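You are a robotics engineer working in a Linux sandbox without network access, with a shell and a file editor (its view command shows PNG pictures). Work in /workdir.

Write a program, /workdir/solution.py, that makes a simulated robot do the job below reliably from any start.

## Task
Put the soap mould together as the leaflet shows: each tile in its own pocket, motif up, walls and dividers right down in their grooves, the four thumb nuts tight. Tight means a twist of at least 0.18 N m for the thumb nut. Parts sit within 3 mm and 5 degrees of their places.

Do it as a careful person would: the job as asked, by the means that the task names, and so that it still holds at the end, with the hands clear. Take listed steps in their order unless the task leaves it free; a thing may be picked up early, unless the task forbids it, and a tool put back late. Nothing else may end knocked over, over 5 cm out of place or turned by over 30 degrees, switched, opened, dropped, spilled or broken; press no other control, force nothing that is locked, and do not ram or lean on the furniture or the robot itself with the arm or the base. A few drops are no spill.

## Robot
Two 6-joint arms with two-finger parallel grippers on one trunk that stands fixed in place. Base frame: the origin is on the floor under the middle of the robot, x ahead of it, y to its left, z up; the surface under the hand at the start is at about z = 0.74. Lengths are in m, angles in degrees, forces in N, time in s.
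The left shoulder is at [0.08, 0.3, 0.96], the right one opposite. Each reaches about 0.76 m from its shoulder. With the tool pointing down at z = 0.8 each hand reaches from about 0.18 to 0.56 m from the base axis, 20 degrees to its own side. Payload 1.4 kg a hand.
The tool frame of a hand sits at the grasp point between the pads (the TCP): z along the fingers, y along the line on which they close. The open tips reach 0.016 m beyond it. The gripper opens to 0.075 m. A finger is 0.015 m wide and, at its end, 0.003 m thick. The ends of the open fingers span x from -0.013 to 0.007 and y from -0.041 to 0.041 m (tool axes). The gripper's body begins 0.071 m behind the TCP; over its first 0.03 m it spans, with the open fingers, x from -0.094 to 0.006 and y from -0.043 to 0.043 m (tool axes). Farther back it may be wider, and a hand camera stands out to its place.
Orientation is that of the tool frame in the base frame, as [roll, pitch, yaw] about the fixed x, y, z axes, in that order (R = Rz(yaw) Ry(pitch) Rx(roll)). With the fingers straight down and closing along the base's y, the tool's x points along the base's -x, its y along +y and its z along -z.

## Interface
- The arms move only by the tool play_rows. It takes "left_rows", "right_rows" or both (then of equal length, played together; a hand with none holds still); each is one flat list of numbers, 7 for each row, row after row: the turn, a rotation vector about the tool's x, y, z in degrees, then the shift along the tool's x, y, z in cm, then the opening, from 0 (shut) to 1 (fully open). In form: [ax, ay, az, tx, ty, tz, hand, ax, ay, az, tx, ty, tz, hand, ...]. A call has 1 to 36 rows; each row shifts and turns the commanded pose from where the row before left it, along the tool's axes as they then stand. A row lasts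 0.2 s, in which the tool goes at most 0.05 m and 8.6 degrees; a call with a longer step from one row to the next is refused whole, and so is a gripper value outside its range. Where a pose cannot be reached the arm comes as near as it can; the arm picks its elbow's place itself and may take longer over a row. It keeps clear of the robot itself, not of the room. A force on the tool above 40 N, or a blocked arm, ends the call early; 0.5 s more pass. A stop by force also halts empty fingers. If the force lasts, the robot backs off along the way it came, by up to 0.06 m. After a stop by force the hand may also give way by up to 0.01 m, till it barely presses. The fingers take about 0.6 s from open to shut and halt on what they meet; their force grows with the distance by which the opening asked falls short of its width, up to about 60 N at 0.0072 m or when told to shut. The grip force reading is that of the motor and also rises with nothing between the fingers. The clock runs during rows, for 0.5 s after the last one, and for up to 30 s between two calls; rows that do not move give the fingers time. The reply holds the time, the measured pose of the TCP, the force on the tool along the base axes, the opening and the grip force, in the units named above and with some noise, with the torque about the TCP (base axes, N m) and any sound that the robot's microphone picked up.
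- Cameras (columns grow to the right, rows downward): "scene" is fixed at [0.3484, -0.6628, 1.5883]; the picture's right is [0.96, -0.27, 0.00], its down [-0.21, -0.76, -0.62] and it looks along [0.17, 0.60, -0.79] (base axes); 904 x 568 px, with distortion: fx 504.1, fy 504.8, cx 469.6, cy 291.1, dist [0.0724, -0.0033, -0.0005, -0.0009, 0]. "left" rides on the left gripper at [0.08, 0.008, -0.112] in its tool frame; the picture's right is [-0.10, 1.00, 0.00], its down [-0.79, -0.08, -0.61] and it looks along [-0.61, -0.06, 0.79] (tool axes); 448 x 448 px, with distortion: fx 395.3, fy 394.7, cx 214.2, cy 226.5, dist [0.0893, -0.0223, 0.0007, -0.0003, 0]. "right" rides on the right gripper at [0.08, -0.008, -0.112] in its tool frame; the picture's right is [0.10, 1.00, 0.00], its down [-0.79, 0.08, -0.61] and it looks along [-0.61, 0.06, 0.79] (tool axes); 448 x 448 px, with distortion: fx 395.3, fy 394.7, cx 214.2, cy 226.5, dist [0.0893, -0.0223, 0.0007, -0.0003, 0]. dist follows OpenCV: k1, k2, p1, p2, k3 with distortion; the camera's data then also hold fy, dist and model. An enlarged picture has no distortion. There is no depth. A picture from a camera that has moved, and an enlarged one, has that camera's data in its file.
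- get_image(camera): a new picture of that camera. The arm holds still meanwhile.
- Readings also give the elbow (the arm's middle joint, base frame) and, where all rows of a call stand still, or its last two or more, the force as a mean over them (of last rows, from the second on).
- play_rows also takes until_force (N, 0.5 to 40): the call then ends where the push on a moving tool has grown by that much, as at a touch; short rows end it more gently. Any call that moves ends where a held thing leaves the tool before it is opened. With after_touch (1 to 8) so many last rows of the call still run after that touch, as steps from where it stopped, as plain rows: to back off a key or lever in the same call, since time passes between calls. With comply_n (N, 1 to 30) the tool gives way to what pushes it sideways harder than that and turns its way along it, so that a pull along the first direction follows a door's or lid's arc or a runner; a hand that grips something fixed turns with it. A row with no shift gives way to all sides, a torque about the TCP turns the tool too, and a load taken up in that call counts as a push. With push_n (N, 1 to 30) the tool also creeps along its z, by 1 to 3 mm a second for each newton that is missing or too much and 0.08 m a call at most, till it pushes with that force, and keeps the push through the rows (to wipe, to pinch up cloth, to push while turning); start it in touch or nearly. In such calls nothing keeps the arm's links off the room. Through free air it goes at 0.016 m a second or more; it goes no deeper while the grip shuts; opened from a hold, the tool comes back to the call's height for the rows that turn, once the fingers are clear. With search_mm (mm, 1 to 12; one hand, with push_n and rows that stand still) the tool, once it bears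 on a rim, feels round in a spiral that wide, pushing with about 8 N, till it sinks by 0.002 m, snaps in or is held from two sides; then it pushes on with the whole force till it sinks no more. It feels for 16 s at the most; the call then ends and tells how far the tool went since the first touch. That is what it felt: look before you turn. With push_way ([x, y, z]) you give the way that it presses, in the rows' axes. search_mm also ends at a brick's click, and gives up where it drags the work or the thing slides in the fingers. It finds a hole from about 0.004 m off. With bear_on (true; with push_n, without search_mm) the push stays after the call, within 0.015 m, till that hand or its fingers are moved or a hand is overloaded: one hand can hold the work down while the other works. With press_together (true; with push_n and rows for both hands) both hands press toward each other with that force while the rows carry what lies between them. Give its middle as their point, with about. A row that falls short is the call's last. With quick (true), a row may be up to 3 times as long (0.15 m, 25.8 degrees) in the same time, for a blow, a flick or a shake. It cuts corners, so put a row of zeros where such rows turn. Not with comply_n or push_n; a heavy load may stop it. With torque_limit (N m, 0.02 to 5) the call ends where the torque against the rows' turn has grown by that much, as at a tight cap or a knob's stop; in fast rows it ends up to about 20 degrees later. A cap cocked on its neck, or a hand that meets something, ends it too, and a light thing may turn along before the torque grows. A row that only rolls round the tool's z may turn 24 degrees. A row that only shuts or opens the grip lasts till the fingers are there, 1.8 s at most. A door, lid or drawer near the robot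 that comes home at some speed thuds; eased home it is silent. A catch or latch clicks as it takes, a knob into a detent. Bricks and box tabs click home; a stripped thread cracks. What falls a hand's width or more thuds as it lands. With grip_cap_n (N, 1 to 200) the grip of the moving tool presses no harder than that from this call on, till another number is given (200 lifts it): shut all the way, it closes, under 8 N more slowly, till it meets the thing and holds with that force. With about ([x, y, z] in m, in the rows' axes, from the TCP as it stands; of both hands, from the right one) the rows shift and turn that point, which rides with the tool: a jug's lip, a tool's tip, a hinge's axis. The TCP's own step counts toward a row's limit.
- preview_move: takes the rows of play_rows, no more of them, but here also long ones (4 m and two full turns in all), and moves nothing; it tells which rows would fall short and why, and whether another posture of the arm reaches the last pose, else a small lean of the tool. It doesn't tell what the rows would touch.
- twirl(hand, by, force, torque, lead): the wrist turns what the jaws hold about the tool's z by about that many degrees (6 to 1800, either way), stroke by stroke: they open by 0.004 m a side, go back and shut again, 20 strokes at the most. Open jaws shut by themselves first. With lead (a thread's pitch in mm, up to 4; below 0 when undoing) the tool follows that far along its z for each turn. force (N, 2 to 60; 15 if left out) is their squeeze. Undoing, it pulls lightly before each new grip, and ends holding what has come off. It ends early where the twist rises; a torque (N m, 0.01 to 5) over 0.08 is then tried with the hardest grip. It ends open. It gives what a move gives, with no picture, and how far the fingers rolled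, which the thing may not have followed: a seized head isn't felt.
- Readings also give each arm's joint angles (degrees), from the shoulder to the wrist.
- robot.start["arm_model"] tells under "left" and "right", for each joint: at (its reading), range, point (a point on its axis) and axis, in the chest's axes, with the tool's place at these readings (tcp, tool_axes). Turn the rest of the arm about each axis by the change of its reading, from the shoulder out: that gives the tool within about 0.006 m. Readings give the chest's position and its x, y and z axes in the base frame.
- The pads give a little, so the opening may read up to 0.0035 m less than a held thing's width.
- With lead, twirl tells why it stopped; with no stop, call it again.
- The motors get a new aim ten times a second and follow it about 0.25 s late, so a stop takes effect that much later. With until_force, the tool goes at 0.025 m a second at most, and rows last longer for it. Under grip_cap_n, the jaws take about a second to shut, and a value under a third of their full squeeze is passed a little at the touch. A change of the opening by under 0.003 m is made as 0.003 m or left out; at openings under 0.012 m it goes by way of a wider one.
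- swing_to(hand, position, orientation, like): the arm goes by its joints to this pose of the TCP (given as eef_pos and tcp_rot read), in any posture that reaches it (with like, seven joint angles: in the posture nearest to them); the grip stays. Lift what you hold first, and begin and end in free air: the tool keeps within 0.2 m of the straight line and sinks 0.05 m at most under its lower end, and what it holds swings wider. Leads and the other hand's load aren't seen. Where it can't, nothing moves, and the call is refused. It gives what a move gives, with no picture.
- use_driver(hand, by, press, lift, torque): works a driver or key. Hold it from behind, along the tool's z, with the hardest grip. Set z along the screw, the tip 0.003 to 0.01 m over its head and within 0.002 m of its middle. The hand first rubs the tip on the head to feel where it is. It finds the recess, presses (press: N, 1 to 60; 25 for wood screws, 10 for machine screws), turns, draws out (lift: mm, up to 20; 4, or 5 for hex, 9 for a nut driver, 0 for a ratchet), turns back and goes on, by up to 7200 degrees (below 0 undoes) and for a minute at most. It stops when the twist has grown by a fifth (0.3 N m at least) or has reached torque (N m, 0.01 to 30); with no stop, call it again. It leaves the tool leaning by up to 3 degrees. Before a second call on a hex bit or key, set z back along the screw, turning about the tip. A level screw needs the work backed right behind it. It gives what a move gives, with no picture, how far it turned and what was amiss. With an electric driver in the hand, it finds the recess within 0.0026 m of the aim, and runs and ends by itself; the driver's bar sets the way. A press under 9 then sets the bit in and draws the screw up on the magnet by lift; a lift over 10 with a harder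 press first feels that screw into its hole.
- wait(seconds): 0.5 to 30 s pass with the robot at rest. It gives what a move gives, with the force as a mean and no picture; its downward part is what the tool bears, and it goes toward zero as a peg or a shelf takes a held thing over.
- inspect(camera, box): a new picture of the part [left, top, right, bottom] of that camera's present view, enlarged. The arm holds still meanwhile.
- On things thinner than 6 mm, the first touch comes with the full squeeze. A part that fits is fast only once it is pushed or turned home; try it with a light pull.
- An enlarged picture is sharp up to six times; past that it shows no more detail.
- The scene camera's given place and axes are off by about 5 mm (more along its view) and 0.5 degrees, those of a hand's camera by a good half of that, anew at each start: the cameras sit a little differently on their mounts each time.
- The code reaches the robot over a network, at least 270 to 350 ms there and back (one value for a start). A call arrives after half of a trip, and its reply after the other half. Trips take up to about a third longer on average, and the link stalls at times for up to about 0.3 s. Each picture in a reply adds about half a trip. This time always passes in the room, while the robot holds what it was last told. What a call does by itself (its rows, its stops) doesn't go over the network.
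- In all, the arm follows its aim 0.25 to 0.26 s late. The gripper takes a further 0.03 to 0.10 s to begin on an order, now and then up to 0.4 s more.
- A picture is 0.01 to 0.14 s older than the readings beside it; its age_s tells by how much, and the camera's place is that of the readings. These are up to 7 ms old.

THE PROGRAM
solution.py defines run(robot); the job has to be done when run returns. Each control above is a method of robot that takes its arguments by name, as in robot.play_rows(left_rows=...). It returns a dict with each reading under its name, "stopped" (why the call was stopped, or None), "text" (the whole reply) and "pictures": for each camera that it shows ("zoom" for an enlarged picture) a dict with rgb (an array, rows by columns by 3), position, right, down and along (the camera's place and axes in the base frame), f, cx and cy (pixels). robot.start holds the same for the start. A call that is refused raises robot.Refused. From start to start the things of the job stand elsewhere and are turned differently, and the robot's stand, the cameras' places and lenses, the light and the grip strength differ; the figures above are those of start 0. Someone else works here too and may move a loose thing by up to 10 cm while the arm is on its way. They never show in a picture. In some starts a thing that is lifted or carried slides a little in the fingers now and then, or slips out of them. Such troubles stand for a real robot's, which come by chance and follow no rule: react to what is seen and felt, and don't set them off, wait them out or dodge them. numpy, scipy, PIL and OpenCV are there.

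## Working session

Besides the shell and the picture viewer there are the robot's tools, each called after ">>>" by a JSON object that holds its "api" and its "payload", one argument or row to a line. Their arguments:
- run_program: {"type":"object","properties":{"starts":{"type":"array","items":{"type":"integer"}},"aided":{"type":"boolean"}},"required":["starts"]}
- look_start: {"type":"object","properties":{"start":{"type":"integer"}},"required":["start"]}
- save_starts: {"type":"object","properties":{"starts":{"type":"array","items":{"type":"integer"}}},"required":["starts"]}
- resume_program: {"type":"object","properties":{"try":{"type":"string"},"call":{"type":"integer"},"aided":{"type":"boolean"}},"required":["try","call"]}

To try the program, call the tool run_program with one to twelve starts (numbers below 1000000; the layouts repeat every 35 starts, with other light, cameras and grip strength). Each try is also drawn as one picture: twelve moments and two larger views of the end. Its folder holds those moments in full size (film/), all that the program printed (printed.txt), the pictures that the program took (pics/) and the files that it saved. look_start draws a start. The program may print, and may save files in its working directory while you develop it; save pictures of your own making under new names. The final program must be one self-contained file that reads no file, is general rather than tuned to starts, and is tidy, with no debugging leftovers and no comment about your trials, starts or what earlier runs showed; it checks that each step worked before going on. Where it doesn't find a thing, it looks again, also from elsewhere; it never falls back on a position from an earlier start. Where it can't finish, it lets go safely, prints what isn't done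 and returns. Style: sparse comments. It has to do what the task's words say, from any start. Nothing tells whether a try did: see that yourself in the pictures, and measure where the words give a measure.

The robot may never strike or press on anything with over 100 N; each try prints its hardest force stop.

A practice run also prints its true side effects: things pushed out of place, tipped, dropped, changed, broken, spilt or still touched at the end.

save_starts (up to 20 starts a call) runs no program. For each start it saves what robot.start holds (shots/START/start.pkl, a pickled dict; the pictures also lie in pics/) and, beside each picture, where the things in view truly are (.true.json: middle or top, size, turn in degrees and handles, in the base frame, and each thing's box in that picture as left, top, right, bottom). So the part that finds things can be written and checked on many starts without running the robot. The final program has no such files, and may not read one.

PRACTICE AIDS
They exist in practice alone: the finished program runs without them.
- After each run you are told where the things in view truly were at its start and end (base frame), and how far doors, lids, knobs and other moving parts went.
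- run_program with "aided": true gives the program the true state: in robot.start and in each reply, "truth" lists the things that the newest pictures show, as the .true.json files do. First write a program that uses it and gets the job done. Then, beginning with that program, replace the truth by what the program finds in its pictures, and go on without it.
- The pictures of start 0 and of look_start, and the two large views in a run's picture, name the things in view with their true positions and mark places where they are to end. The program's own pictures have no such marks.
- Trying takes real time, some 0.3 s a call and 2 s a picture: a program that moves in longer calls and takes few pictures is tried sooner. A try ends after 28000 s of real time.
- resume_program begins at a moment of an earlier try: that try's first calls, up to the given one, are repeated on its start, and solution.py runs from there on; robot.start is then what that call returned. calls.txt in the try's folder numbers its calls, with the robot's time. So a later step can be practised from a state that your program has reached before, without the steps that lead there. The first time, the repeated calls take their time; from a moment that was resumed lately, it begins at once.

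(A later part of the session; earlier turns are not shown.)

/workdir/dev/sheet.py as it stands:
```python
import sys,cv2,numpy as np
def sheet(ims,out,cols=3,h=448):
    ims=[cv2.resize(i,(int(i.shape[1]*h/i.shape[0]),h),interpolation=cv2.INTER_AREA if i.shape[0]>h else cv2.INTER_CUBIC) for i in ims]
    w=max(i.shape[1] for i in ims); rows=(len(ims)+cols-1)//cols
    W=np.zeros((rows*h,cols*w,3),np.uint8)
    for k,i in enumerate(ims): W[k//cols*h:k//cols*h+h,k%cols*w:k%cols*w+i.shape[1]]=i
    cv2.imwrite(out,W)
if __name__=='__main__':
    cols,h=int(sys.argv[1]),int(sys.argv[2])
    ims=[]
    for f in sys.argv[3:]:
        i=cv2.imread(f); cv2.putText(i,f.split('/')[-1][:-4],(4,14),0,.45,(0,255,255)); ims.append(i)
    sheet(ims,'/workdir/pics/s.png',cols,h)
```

```bash
cd /workdir && sed -n 80,382p src/50_find.py
```

```text
    frames = np.tile(np.eye(4), (len(x), 1, 1))
    frames[:, :3] = np.stack([x, y, np.cross(x, y), origins], -1)
    return frames


def likeliest(found, count):
    """The best of these rated poses that are not much alike."""
    best, ends = [], np.array([(0.07, 0, 0.02, 1), (-0.07, 0, 0.02, 1)]).T
    for value, T in found:
        if value < 0.08 or len(best) == count:
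            break
        if not any(min(abs(T @ ends - other @ ends[:, ::k]).max() for k in (1, -1)) < 0.008 for other in best):
            best.append(T)
    return best


def candidates(views, rests, count):
    """The likeliest poses of a thing that lies level."""
    found = []
    for rest in rests:
        frames = [np.zeros((0, 4, 4))]
        for view in views:
            guesses = rest.guesses(view)
            value, share = rest.rate(view, guesses)
            frames.append(guesses[np.argsort(-value / (share + 0.3))[:60]])
        frames = np.vstack(frames)
        value, share = sum((rest.rate(view, frames) for view in views), np.zeros((2, len(frames))))
        found += zip(value / (share + 0.7), frames @ rest.T)
    return likeliest(sorted(found, key=lambda option: -option[0]), count)


def room_at(points, things):
    return np.min([box_distance(apply(inverse(t.world), points), t.shape.boxes) for t in [DECK, *things]], 0)


def edges_in_space(views, kind, known):
    """The ends of straight edges that border on a kind's colour in two views and belong to nothing known; the clearest first."""
    fans, edges, longest = [], [np.zeros((0, 2, 3))], SHAPES[kind].size[0]
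    for view in views:
        middle, way = view.lines.mean(1), view.lines[:, 1] - view.lines[:, 0]
        beside = view.nearest(np.array([middle + side * unit(way)[:, ::-1] * (3, -3) for side in (1, -1)]))
        lines = view.lines[(likeness(view.rgb[beside], kind).max(0) > 0.25) & (np.hypot(*way.T) > 0.3 * longest * view.f[0] / 0.5)]
        fans.append((view.camera.world[:3, 3], view.rays(lines)))
    for (eye, rays), (other_eye, other_rays) in itertools.permutations(fans, 2):
        normals = np.cross(other_rays[:, 0], other_rays[:, 1])
        ends = eye + rays[:, None] * (normals @ (other_eye - eye) / (rays @ normals.T + 1e-12)).swapaxes(1, 2)[..., None]
        sides = (np.cross(other_rays, (ends.mean(2) - other_eye)[:, :, None]) * normals[:, None]).sum(-1)
        length = np.linalg.norm(ends[:, :, 1] - ends[:, :, 0], axis=-1)
        good = (sides[..., 0] > 0) & (sides[..., 1] < 0) & (length > 0.3 * longest) & (length < longest + 0.008)
        edges.append(ends[good & (abs(ends[..., 2] - TABLE - 0.065) < 0.068).all(-1)])
    edges = np.vstack(edges)
    chains = np.linspace(edges[:, 0], edges[:, 1], 9, axis=1)
    value, share = np.sum([view.trace(chains, 2.0) for view in views], 0)
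    order = np.argsort(-value / (share + 0.7) * np.linalg.norm(edges[:, 1] - edges[:, 0], axis=1) ** 0.5)
    order = order[np.sort(np.unique(np.round(edges[order].reshape(-1, 6) / 0.006), axis=0, return_index=True)[1])][:1500]
    return edges[order[room_at(chains[order, ::4].reshape(-1, 3), known).reshape(-1, 3).max(1) > 0.003]]


def tilted_candidates(views, kind, known, count):
    """The likeliest poses of a part that may lean on other things, found by swinging its broad face about each edge."""
    size, rolls, found = SHAPES[kind].size, np.arange(0, 360, 6) * DEG, []
    wide = 1 + int(size[2] > size[1])
    face, into = Face(kind, size[0], size[wide]), shift(z=-size[3 - wide] / 2) @ pose(turn((np.pi / 2 * (wide - 1), 0, 0))) @ shift(z=-size[2] / 2)
    for ends in edges_in_space(views, kind, known)[:60]:
        along = unit(ends[1] - ends[0])
        level = unit(np.cross(UP, along))
        across = np.outer(np.cos(rolls), level) + np.outer(np.sin(rolls), np.cross(along, level))
        frames = np.vstack([frames_of(along + 0 * across, side * across, middle + across * size[wide] / 2) for side in (1, -1)
                            for middle in (ends[0] + along * size[0] / 2, ends[1] - along * size[0] / 2)])
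        frames = frames[(frames[:, 2, 2] > -0.2) & (frames[:, 2, 3] > TABLE)]
        value, share = sum((face.rate(view, frames, 4.0) for view in views), np.zeros((2, len(frames))))
        found += sorted(zip(value / (share + 0.7), frames @ into), key=lambda option: -option[0])[:4]
    found.sort(key=lambda option: -option[0])
    poses = likeliest((option for option in found if not any(overlap(Thing(kind, option[1]), t, 0.3) for t in known)), count)
    return [T if T[2, 2] > 0 else flipped(Thing(kind, T), 0) for T in poses]


def brass_spots(views, known, count):
    """Poses on the table or on other things at which the views show most of the nuts' colour."""
    spots = np.vstack([np.c_[view.on_plane(middles, z + 0.011), np.full(len(middles), z)]
                       for view in views for middles in [brass(view)] for z in TABLE + np.arange(0, 0.085, 0.004)])
    spots = spots[((spots[:, 2] == TABLE) | (room_at(spots - UP * 0.003, known) < 0)) & (room_at(spots + UP * 0.01, known) > 0.006)]
    ball, best = np.vstack([np.eye(3), -np.eye(3)]) * 0.005 + UP * 0.011, []
    for value, spot in sorted(((shade(views, spot + ball, 'nut', known), spot) for spot in spots), key=lambda option: -option[0]):
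        if value > 0.2 and len(best) < count and all(gap(T, shift(*spot))[0] > 0.02 for T in best):
            best.append(shift(*spot))
    return best


def sliding(thing, mm, degrees):
    """A prior for a thing that may have slid and turned; one that lies on others may also have tilted."""
    loose = 0.0 if lay_flat(thing) else 0.6
    s = spread((mm, mm, loose * mm), (loose * degrees, loose * degrees, degrees))
    return (np.kron(np.eye(2), thing.world[:3, :3].T) * s)[:, s > 0]


def grounded(thing):
    F = stance(thing)[0]
    return F[2, 3] < TABLE + 0.003 and F[2, 2] > 0.997


def lay_flat(thing):
    """Puts a thing that is all but on the table right on it, and tells whether it is."""
    F = stance(thing)[0]
    if grounded(thing):
        thing.T = flat(*F[:2, 3], TABLE, yaw_of(F)) @ inverse(F) @ thing.T
    return grounded(thing)


def inner_points(thing):
    middle = thing.shape.hull[0].mean(1)
    return apply(thing.world, middle + (PART_POINTS[thing.kind][:, :3] - middle) * np.maximum(1 - 0.008 / thing.shape.size, 0))


def overlap(a, b, share=0.06):
    return gap(a.world, b.world)[0] < 0.3 and (box_distance(apply(inverse(b.world), inner_points(a)), b.shape.boxes) < 0.001).mean() > share


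def possible(thing, others):
    """Whether a thing could lie like that: on the table or on another, but neither in it nor right over its like."""
    if any(overlap(thing, t) or t.kind == thing.kind and abs(planar(t.world)[0] - planar(thing.world)[0]) < 0.015 for t in others):
        return False
    return grounded(thing) or clearance(raised(thing.world, -0.005), PART_POINTS[thing.kind], others, table=False) < 0


def surface(thing):
    """A ring of points on whichever face is uppermost."""
    W, size, k = thing.world, thing.shape.size, np.arange(24) * np.pi / 12
    if thing.kind == 'nut' and not upright(thing):
        return apply(W, NUT_HEAD + 0.007 * np.c_[np.cos(k), np.sin(k), 0 * k])
    axis = abs(W[2, :3]).argmax()
    ring = np.roll(np.c_[np.full(24, 0.5 * np.sign(W[2, axis])), 0.35 * np.cos(k), 0.35 * np.sin(k)], axis, 1)
    return apply(W, ring * size + UP * size[2] / 2) + UP * 0.0005


def showing(view, points, things):
    uv = view.project(points)
    return uv[view.inside(uv) & in_sight(view.camera.world[:3, 3], points, [*things, *view.screens])]


def colours_at(views, points, things):
    pixels = [view.rgb[view.nearest(showing(view, points, things))] for view in views]
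    return np.vstack([np.zeros((0, 3))] + pixels)


def shade(views, points, kind, things=()):
    """How well the points match a kind's colour where the views show them."""
    return np.r_[0, likeness(colours_at(views, points, things), kind)].mean()


def tint(views, tile, things):
    """A complex number whose angle is the tile's hue. The sides count too, since glare may wash out the top."""
    size = tile.shape.size
    faces = [grid(*[(side * (size[a] / 2 + 0.0005),) * 2 if a == axis else (-0.3 * size[a], 0.3 * size[a]) for a in range(3)], step=0.007)
             for axis in range(3) for side in (1, -1)]
    rgb = colours_at(views, apply(tile.world, np.vstack(faces) + UP * size[2] / 2), [tile, *things])
    return (rgb @ np.exp(2j * np.pi / 3 * np.arange(3)) * np.where(rgb.max(1) < 245, 1, 0.1)).sum()


def best_views(views, thing, count=4):
    points = surface(thing)
    worth = [len(showing(v, points, [])) * v.f[0] / np.linalg.norm(v.camera.world[:3, 3] - points.mean(0)) for v in views]
    return [views[i] for i in np.argsort(worth)[::-1][:count] if worth[i] > 0]


def examine(views, thing, prior, others, riders=(), closely=True):
    """Fits a thing to the views that show it best, each of which may be a little off, and tells how well they bear it out."""
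    views = best_views(views, thing)
    cameras = {view.camera: view.doubt for view in views}
    play = {t: SLOT_PLAY for t in riders if closely and thing.kind == 'rack'}
    fit = Fit(views, [thing, *riders], {thing: prior, **cameras, **play}, others, spacing=4)
    fit.search([thing, *cameras] if len(views) == 1 else [thing], count=800)
    for node in [*cameras, *play] if closely else ():
        fit.search([node], count=300)
    support, points = fit.refine((4.0, 3.0, 2.0, 1.5)).support()
    for camera in cameras:
        camera.T = fit.start[camera]
    return support * points / (points + 3)


def shift_along(views, thing, others):
    """Moves a long part along itself to where its ends and notches match best."""
    start, steps, scores = thing.T, np.arange(-5, 5)[:, None], {}
    for middle in np.arange(-100, 101, 10) if thing.shape.size[0] > 0.15 > thing.shape.size[1] else ():
        thing.T = start @ shift(middle * MM)
        edges = [Edges(view, [thing], others, 4) for view in views]
        values = sum(e.locate({thing: np.eye(6, 1) * MM}).score(steps, 2.0) for e in edges if len(e.owner)) + 0 * steps[:, 0]
        scores.update(zip(middle + steps[:, 0], values))
    best = max(scores, key=lambda d: scores[d] * (1.08 if abs(d) < 5 else 1), default=0)
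    thing.T = start @ shift(best * MM * (abs(best) >= 5))
    return abs(best) >= 5


def flipped(thing, axis):
    return thing.T @ about(UP * thing.shape.size[2] / 2, np.eye(3)[axis] * np.pi)


def orient(views, thing, prior, others, axis):
    """Like examine, but also tries the thing the other way round."""
    options = []
    for T in (thing.T, flipped(thing, axis)):
        thing.T = T
        value = examine(views, thing, prior, others)
        stripe = apply(thing.world, grid((-0.04, 0.04), (-0.098, -0.096), (0.0201, 0.0201), step=0.004))
        options.append((value + (shade(views, stripe, 'stripe', others) if thing.kind == 'base' else 0), value, thing.T))
    _, value, thing.T = max(options, key=lambda option: option[0])
    return value


def tumble(views, nut, others, closely=False):
    """Like examine, but tries a nut in all the ways in which it can lie."""
    F, options = stance(nut)[0], []
    for incline, yaw in [(0, 0), (180, 0), *itertools.product((48, 90), range(0, 360, 30))]:
        nut.T = F @ flat(0, 0, 0, yaw * DEG) @ nut_rest(incline * DEG)
        options.append((examine(views, nut, sliding(nut, 2.5, 8 if incline % 180 else 1), others, closely=closely), nut.T))
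    value, nut.T = max(options, key=lambda option: option[0])
    return value


def find_base(views, base, riders, known):
    """Moves the base to its likeliest place, and tells how well the views bear that out."""
    before, poses, options = base.T, candidates(views, [Rest('base')], 6), []
    if riders:
        walls = candidates(views, [Rest('long wall', height=PLATE * MM)], 4)
        poses += [before] + [T @ shift(y=side * STUDS[0][1] * MM, z=-PLATE * MM) for T in walls for side in (1, -1)]
    for T in poses:
        base.T = T @ flat(0, 0, 0, np.pi * (T[:3, 0] @ before[:3, 0] < 0))
        options.append((examine(views, base, on_table(3, 2), known, riders, False), base.T))
    value, base.T = max(options, key=lambda option: option[0], default=(0, before))
    if riders:
        return examine(views, base, on_table(1.5, 1), known, riders)
    return orient(views, base, on_table(1.5, 1), known, 2) if value > 0.4 else 0


def find_rack(views, rack, dividers, known, missing):
    """Finds the rack with these dividers in it, of which so many may be missing; gives what it found."""
    def trial(T, order, slots, closely):
        rack.T = T
        riders = [Thing(t.kind, shift(y=y, z=0.006), parent=rack) for t, y in zip(order, slots)]
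        return examine(views, rack, on_table((6, 2), 1.5), known, riders, closely), rack.T, slots, zip(order, riders)

    poses = candidates(views, [Rest('rack')], 3)
    for T in candidates(views, [Rest(t.kind, height=0.006) for t in dividers[:2]], 6):
        poses += [T @ shift(y=-y, z=-0.006) for y in RACK_SLOTS]
    fillings = [slots for count in range(len(dividers) + 1)[-1 - missing:] for slots in itertools.combinations(RACK_SLOTS, count)]
    options = [trial(T, dividers, slots, False) for T in poses if not any(overlap(Thing('rack', T), t) for t in known) for slots in fillings]
    if not options:
        return []
    _, T, slots, _ = max(options, key=lambda option: option[0])
    orders = {tuple(t.kind for t in order): order for order in itertools.permutations(dividers, len(slots))}
    value, rack.T, _, riders = max((trial(T, order, slots, True) for order in orders.values()), key=lambda option: option[0])
    found, riders = [rack] if value > 0.65 - 0.07 * missing else [], dict(riders)
    for divider, rider in riders.items() if found else ():
        if not missing:
            divider.T = rider.world
        if not missing or find_at(views, divider, rider.world, SLOT_PLAY, known + [rack] + [t for t in riders.values() if t is not rider]):
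            found.append(divider)
    return found


def find_at(views, part, T, prior, known):
    """Moves a part to about this pose if the views show it there, and tells whether they do."""
    trial = Thing(part.kind, T)
    value = examine(views, trial, prior, known)
    found = bool(value > 0.64 and shade(best_views(views, trial), surface(trial), part.kind, known) > 0.25 and possible(trial, known))
    part.T = trial.T if found else part.T
    return found


def detect(views, wanted, known, fallen=False):
    """Moves the wanted things to where the views show them, and gives those that they do show."""
    found, before = [], {t: t.T for t in wanted}
    for kind in dict.fromkeys(t.kind for t in wanted):
        group, options, rolled = [t for t in wanted if t.kind == kind], [], fallen and kind == 'nut'
        if rolled:
            poses = brass_spots(views, known + found, len(group) + 2)
        else:
            poses = candidates(views, [Rest(kind, (angle, 0, 0)) for angle in (0, 90)[:1 + fallen]], len(group) * (3 + 2 * fallen) + 3)
            poses += tilted_candidates(views, kind, known + found, 3 * len(group) + 3) if fallen else []
        for T in poses:
            trial = Thing(kind, T)
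            if rolled or not any(overlap(trial, t, 0.3) for t in known + found):
                prior = sliding(trial, 3 + fallen, 2 + fallen)
                value = tumble(views, trial, known + found) if rolled else examine(views, trial, prior, known + found, closely=False)
                if shade(best_views(views, trial), surface(trial), kind, known + found) > 0.25:
                    options.append((value + 0.05 * grounded(trial), trial))
        for value, trial in sorted(options, key=lambda option: -option[0]):
            if value > 0.5 - 0.08 * rolled and group and possible(trial, known + found):
                found.append(min(group, key=lambda t: gap(t.T, trial.T)[0]))
                group.remove(found[-1])
                found[-1].T = trial.T
    for thing in list(found):
        others, prior = [t for t in known + found if t is not thing], sliding(thing, 1.5, 1)
        shift_along(best_views(views, thing), thing, others)
        axis = 2 if 'wall' in thing.kind else 0 if fallen and 'divider' in thing.kind else None
        value = examine(views, thing, prior, others) if axis is None else orient(views, thing, prior, others, axis)
        lay_flat(thing)
        if value < (0.56 - 0.08 * fallen if thing.kind == 'nut' else 0.66) or not possible(thing, others):
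            found.remove(thing)
            thing.T = before[thing]
        elif 'wall' in thing.kind and not upright(thing) and thing.T[:3, 0] @ before[thing][:3, 0] < 0:
            thing.T = flipped(thing, 1)
    return found
```

```bash
cd /workdir && cat dev/debug.py; cat dev/lg.sh dev/ck.py; ls runs | tail -20; ls runs/045_start110/ck | sort -n | tr '\n' ' '; df -h /workdir | tail -1
```

```text
# ======== development only
import pickle, time, os, traceback
np.set_printoptions(precision=2, suppress=True, linewidth=170)
DBG = dict(calls=0, fits=0, t0=time.time())
def say(*a): print(f"[{DBG['calls']} {time.time()-DBG['t0']:.0f}s]", *a, flush=True)
def tw(T): return to_twist(T)*[1e3,1e3,1e3,57.3,57.3,57.3]
class Tap:
    def __init__(s, robot): s._r=robot; s.start=robot.start; s.Refused=robot.Refused; s.truth={}
    def __getattr__(s, name):
        def call(**k):
            r=getattr(s._r,name)(**k); DBG['calls']+=1
            if r.get('stopped'): say('STOPPED',name,r['stopped'])
            if name=='play_rows':
                L=[l for l in r['text'].split('\n') if l.strip() and not l.startswith(('left_','right_','chest','truth','t:'))]
                key=''.join(c for c in ' '.join(L) if not c.isdigit() and c not in '.-')
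                DBG.setdefault('texts',{}); DBG['texts'][key]=DBG['texts'].get(key,0)+1
                if DBG['texts'][key]<=2 or any(w in key for w in('short','sound','thud','clear')): say('TEXT',L)
            if 'truth' in r: DBG['truth']=r['truth']
            return r
        return call
def overlay(view,edges):
    im=view.rgb[...,::-1].copy()
    for e in edges:
        if e.view is not view: continue
        for u,c,o in zip(e.uv,e.clear,e.offset):
            x,y=np.round(u).astype(int)
            if x>=0 and y>=0: im[y:y+2,x:x+2]=(255,0,255) if c>.2 and abs(o)<1 else (255,255,0)
    return im
_refine=Fit.refine
def refine(self,*a,**k):
    _refine(self,*a,**k)
    import sys
    who=sys._getframe(1).f_code.co_name
    if who in DBG.get('quiet',()): return self
    DBG['fits']+=1; os.makedirs('fits',exist_ok=True)
    cv2.imwrite(f"fits/{DBG['calls']:04d}_{who}.jpg",np.hstack([cv2.resize(overlay(v,self.edges),None,fx=448/v.rgb.shape[0],fy=448/v.rgb.shape[0]) for v in self.views]))
    moved={n:tw(inverse(self.start[n])@n.T) for n in self.priors}
    main=[t for t in self.things if t in self.priors and (t.parent is None or not isinstance(t.parent,Thing))][:3]
    say(' fit',who,'%.2f/%d'%self.support(),'|'.join(f"{t.name} %.2f/%d {moved[t].round(1)}"%self.support(t) for t in main),*[moved[n].round(1) for n in moved if not isinstance(n,Thing)])
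    return self
Fit.refine=refine
_play=Rig.play
def play(self,paths,**o):
    r=_play(self,paths,**o)
    if 'torque_limit' in o or o.get('grip_cap_n')==12:
        for arm in paths: say('  twist',*o.values(),self.reply[arm.name+'_moment'],'w %.1f'%(arm.opening*1e3),self.reply[arm.name+'_finger_force'])
    if 'push_n' in o or DBG.get('verbose'):
        for arm,p in paths.items(): say('  play',arm.name,len(p),'pos',arm.tool.T[:3,3]*1e3,'off',(arm.read[:3,3]-p[-1][:3,3])*1e3,(rotvec(arm.read[:3,:3]@p[-1][:3,:3].T)/DEG).round(1),'F',self.reply[arm.name+'_ft_force'],'w %.1f'%(arm.opening*1e3))
    return r
Rig.play=play
def truth_things(truth):
    out=[]
    for t in truth:
        n=t['name']; kind={'mould base':'base','clamp bar':'bar','thumb nut':'nut'}.get(n,'tile' if 'tile' in n else n)
        out.append(Thing(kind,flat(*t['centre'][:2],t['foot_top_z'][0],(t['yaw']+90*(kind=='tile'))*DEG),n.split()[0] if kind=='tile' else kind))
    return out
def checkpoint(job):
    r=job.rig.robot; job.rig.robot=None; rep=job.rig.reply; job.rig.reply=None
    os.makedirs('ck',exist_ok=True); open(f"ck/{DBG['calls']}.pkl",'wb').write(dumps(job)); job.rig.robot=r; job.rig.reply=rep
import io
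class _P(pickle.Pickler):
    def persistent_id(s,o):
        if isinstance(o,type) and o.__name__ in globals() and globals()[o.__name__] is o: return ('c',o.__name__)
        if isinstance(o,Shape): return ('s',[k for k,v in SHAPES.items() if v is o][0])
    def reducer_override(s,o):
        if not isinstance(o,type) and type(o).__name__ in globals() and globals()[type(o).__name__] is type(o) and hasattr(o,'__dict__'):
            import copyreg; return copyreg._reconstructor,(type(o),object,None),o.__dict__
        return NotImplemented
class _U(pickle.Unpickler):
    def persistent_load(s,p): return globals()[p[1]] if p[0]=='c' else SHAPES[p[1]]
def dumps(o): b=io.BytesIO(); _P(b).dump(o); return b.getvalue()
def restore(path,robot):
    job=_U(open(path,'rb')).load(); job.rig.robot=robot
    for t in [job.base,job.rack]+job.parts: t.__dict__.setdefault('fallen',0)
    DBG['calls']=int(os.path.basename(path)[:-4])
    DECK.T = shift(*np.mean([apply(arm.links[0], arm.foot) - arm.foot for arm in job.rig.arms], 0)[:2], TABLE)
    if robot is not None and 'left_eef_pos' in robot.start: job.rig.update(robot.start)
    return job

def resume(robot):
    import glob
    t=robot.start['t'] if 't' in robot.start else float(robot.start['text'].split('t: ')[1].split()[0])
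    if t==0: return None
    best=[]
    for f in glob.glob('/workdir/runs/*/ck/*.pkl'):
        n=int(os.path.basename(f)[:-4]); c=os.path.dirname(f)+'/../calls.txt'
        if not os.path.exists(c): continue
        for l in open(c):
            w=l.split()
            if w and w[0]==str(n) and abs(float(w[1])-t)<0.06: best.append(f)
    f=sorted(best)[-1]; job=restore(f,robot); say('resumed',f); return job
#!/bin/bash
# lg.sh run start from to [grep -v pattern]
awk -v a=$3 -v b=$4 '{n=substr($1,2)+0} /^\[/&&n>=a&&n<=b' /workdir/runs/$1_start$2/printed.txt | grep -v "${5:-zzzz}" | sed 's/  */ /g; s/\[ /[/g; s/-0\. /0 /g; s/0\. /0 /g' | cut -c1-${W:-170}
from core import *
exec(open('/workdir/dev/debug.py').read().replace('Fit.refine=refine','').replace('Rig.play=play',''))
def ck(run,start,n): return restore(f'/workdir/runs/{run}_start{start}/ck/{n}.pkl',None)
def xy(T): return '(%.3f,%.3f,%.3f,%.0f)'%(T[0,3],T[1,3],T[2,3],yaw_of(T)/DEG)
042_start109
042_start110
042_start112
042_start114
042_start115
042_start116
042_start76
042_start99
043_start117
043_start118
043_start120
043_start121
043_start122
043_start123
043_start124
043_start127
043_start128
043_start130
044_start110
045_start110
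694.pkl 711.pkl 729.pkl 745.pkl 762.pkl 779.pkl 795.pkl 821.pkl 841.pkl 853.pkl 862.pkl 871.pkl 880.pkl 889.pkl 900.pkl 909.pkl 919.pkl 942.pkl 964.pkl 972.pkl 979.pkl 996.pkl 1010.pkl 1030.pkl 1042.pkl 1069.pkl 1161.pkl 1170.pkl 1184.pkl 1237.pkl 1244.pkl 1261.pkl 1366.pkl 1382.pkl 1391.pkl 1399.pkl 1417.pkl 1431.pkl 1485.pkl /dev/vda        252G  8.8G   73G  11% /
```

```bash
cd /workdir && W=190 bash dev/lg.sh 045 110 840 925 "TEXT" | head -70; python dev/sheet.py 3 400 runs/045_start110/fits/084[5-9]_sight.jpg runs/045_start110/fits/08[5-9]?_sight.jpg runs/045_start110/fits/09[01]?_sight.jpg
```

```text
[841 1095s] fit watch 0.79/1345 base 0.68/88 [-0.1 0 0 0 0 -0.1] [0.4 0.3 1. -0.2 0.1 0 ] [-0.3 0 0.2 0 0 0 ]
[841 1095s] misfit [-0.4 -0.9 0.2 -0.1 -0.1 0.3] xy 1.2 z 0.1..0.3
[841 1095s] > draw_near cross divider(0.521,0.242,0.746,-101)
[841 1095s] > pick left cross divider(0.521,0.242,0.746,-101) cost 1.4 lean 0 tilt 20 at 23 open 23
[844 1099s] fit sight 0.78/268 rack 0.81/201 [2.7 -5.5 0 0 0 0.8]|nut 0.00/0 [0 0 0 0 0 0.] [-0.8 -0.5 -1.5 0.2 0 0 ]
[846 1100s] fit sight 0.71/335 rack 0.80/261 [-0.4 0.1 0 0 0 -0.3]|nut 0.00/0 [0 0 0 0 0 0.] [0.4 0.1 0.6 -0.3 0.1 0.1]
[846 1100s] > lose cross divider(0.515,0.241,0.746,-100)
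[846 1100s] !! in pick the cross divider is not where it was
[846 1100s] > recover
[847 1101s] > search
[853 1108s] found cross divider(0.515,0.242,0.746,-100) LOST []
[853 1108s] > draw_near cross divider(0.515,0.242,0.746,-100)
[853 1108s] > pick left cross divider(0.515,0.242,0.746,-100) cost 1.3 lean 0 tilt 20 at 23 open 23
[855 1112s] fit sight 0.78/279 rack 0.86/206 [-0.8 -0.4 0 0 0 0.2]|nut 0.00/0 [0 0 0 0 0 -0.] [-0.6 0 -1.8 0 0.1 0 ]
[855 1112s] > lose cross divider(0.515,0.242,0.746,-100)
[855 1112s] !! in pick the cross divider is not where it was
[855 1112s] > recover
[856 1112s] > search
[862 1121s] found cross divider(0.515,0.242,0.746,-100) LOST []
[862 1121s] > draw_near cross divider(0.515,0.242,0.746,-100)
[862 1121s] > pick left cross divider(0.515,0.242,0.746,-100) cost 1.4 lean 0 tilt 20 at 23 open 23
[864 1125s] fit sight 0.77/276 rack 0.86/208 [-0.9 -0.4 0 0 0 0.4]|nut 0.00/0 [0 0 0 0 0 -0.] [-0.6 0 -1.9 0.1 0.2 0 ]
[864 1125s] > lose cross divider(0.515,0.242,0.746,-100)
[864 1125s] !! in pick the cross divider is not where it was
[864 1125s] > recover
[865 1126s] > search
[871 1134s] found cross divider(0.515,0.241,0.746,-100) LOST []
[871 1134s] > draw_near cross divider(0.515,0.241,0.746,-100)
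[871 1134s] > pick left cross divider(0.515,0.241,0.746,-100) cost 1.7 lean 0 tilt 20 at 23 open 23
[873 1139s] fit sight 0.74/308 rack 0.82/239 [-1.4 -0.4 0 0 0 0.2]|nut 0.00/0 [0 0 0 0 0 0.] [-0.6 0 -2.1 0.1 0.1 0 ]
[873 1139s] > lose cross divider(0.515,0.241,0.746,-100)
[873 1139s] !! in pick the cross divider is not where it was
[873 1139s] > recover
[874 1140s] > search
[880 1148s] found cross divider(0.516,0.240,0.746,-100) LOST []
[880 1148s] > draw_near cross divider(0.516,0.240,0.746,-100)
[880 1148s] > pick left cross divider(0.516,0.240,0.746,-100) cost 1.5 lean 0 tilt 20 at 23 open 23
[882 1153s] fit sight 0.77/274 rack 0.86/208 [-1.4 -1. 0 0 0 0.3]|nut 0.00/0 [0 0 0 0 0 -0.] [-0.7 -0.1 -2.1 0.1 0.1 0 ]
[882 1153s] > lose cross divider(0.516,0.240,0.746,-100)
[882 1153s] !! in pick the cross divider is not where it was
[882 1153s] > recover
[883 1153s] > search
[889 1162s] found cross divider(0.515,0.242,0.746,-100) LOST []
[889 1162s] > draw_near cross divider(0.515,0.242,0.746,-100)
[889 1162s] > pick left cross divider(0.515,0.242,0.746,-100) cost 2.3 lean 0 tilt 20 at 23 open 23
[891 1166s] fit sight 0.77/295 rack 0.85/223 [-1. 0.1 0 0 0 0.4]|nut 0.00/0 [0 0 0 0 0 -0.] [-0.5 0 -1.5 0 0 0 ]
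[893 1168s] fit sight 0.76/305 rack 0.83/234 [-0.1 -0.3 0 0 0 0 ]|nut 0.00/0 [0 0 0 0 0 0.] [-0.2 -0.2 -0.6 0.1 0.1 0 ]
[893 1168s] > lose cross divider(0.515,0.243,0.746,-100)
[893 1168s] !! in pick the cross divider is not where it was
[893 1168s] > recover
[894 1168s] > search
[900 1177s] found cross divider(0.515,0.241,0.746,-100) LOST []
[900 1177s] > draw_near cross divider(0.515,0.241,0.746,-100)
[900 1177s] > pick left cross divider(0.515,0.241,0.746,-100) cost 2.5 lean 0 tilt 25 at 24 open 23
[902 1181s] fit sight 0.74/288 rack 0.82/220 [-2.1 -0.4 0 0 0 0.4]|nut 0.00/0 [0 0 0 0 0 -0.] [-0.6 0 -1.8 0.1 0.1 -0.1]
[902 1181s] > lose cross divider(0.515,0.241,0.746,-100)
[902 1181s] !! in pick the cross divider is not where it was
[902 1181s] > recover
[903 1181s] > search
[909 1190s] found cross divider(0.515,0.242,0.746,-100) LOST []
[909 1190s] > draw_near cross divider(0.515,0.242,0.746,-100)
[909 1190s] > pick left cross divider(0.515,0.242,0.746,-100) cost 1.8 lean 0 tilt 20 at -23 open 23
[911 1192s] fit sight 0.75/370 rack 0.71/254 [0.3 2.5 0 0 0 0.3]|nut 0.54/6 [3. -1.1 0 0 0 0 ] [0.1 -1. -0.3 0.6 -0.1 -0.1]
[913 1193s] fit sight 0.74/353 rack 0.71/276 [0.3 0 0 0 0 0 ]|nut 0.53/3 [-0.1 0 0 0 0 0 ] [0.2 0 0 0.2 0 -0.1]
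[919 1199s] > place left slot cross divider (-0.029,0.000,0.020,90)
[923 1213s] fit watch 0.82/1303 cross divider 0.83/171 [-1. 0.2 -0.5 0.1 -0.2 0 ]|base 0.84/61 [0 -0.4 0 0 0 -0.2] [-1.7 0.2 -0.3 0.2 0.2 0.1] [1.8 -0.3 0.7 -0.6 0.1 0 ]
```

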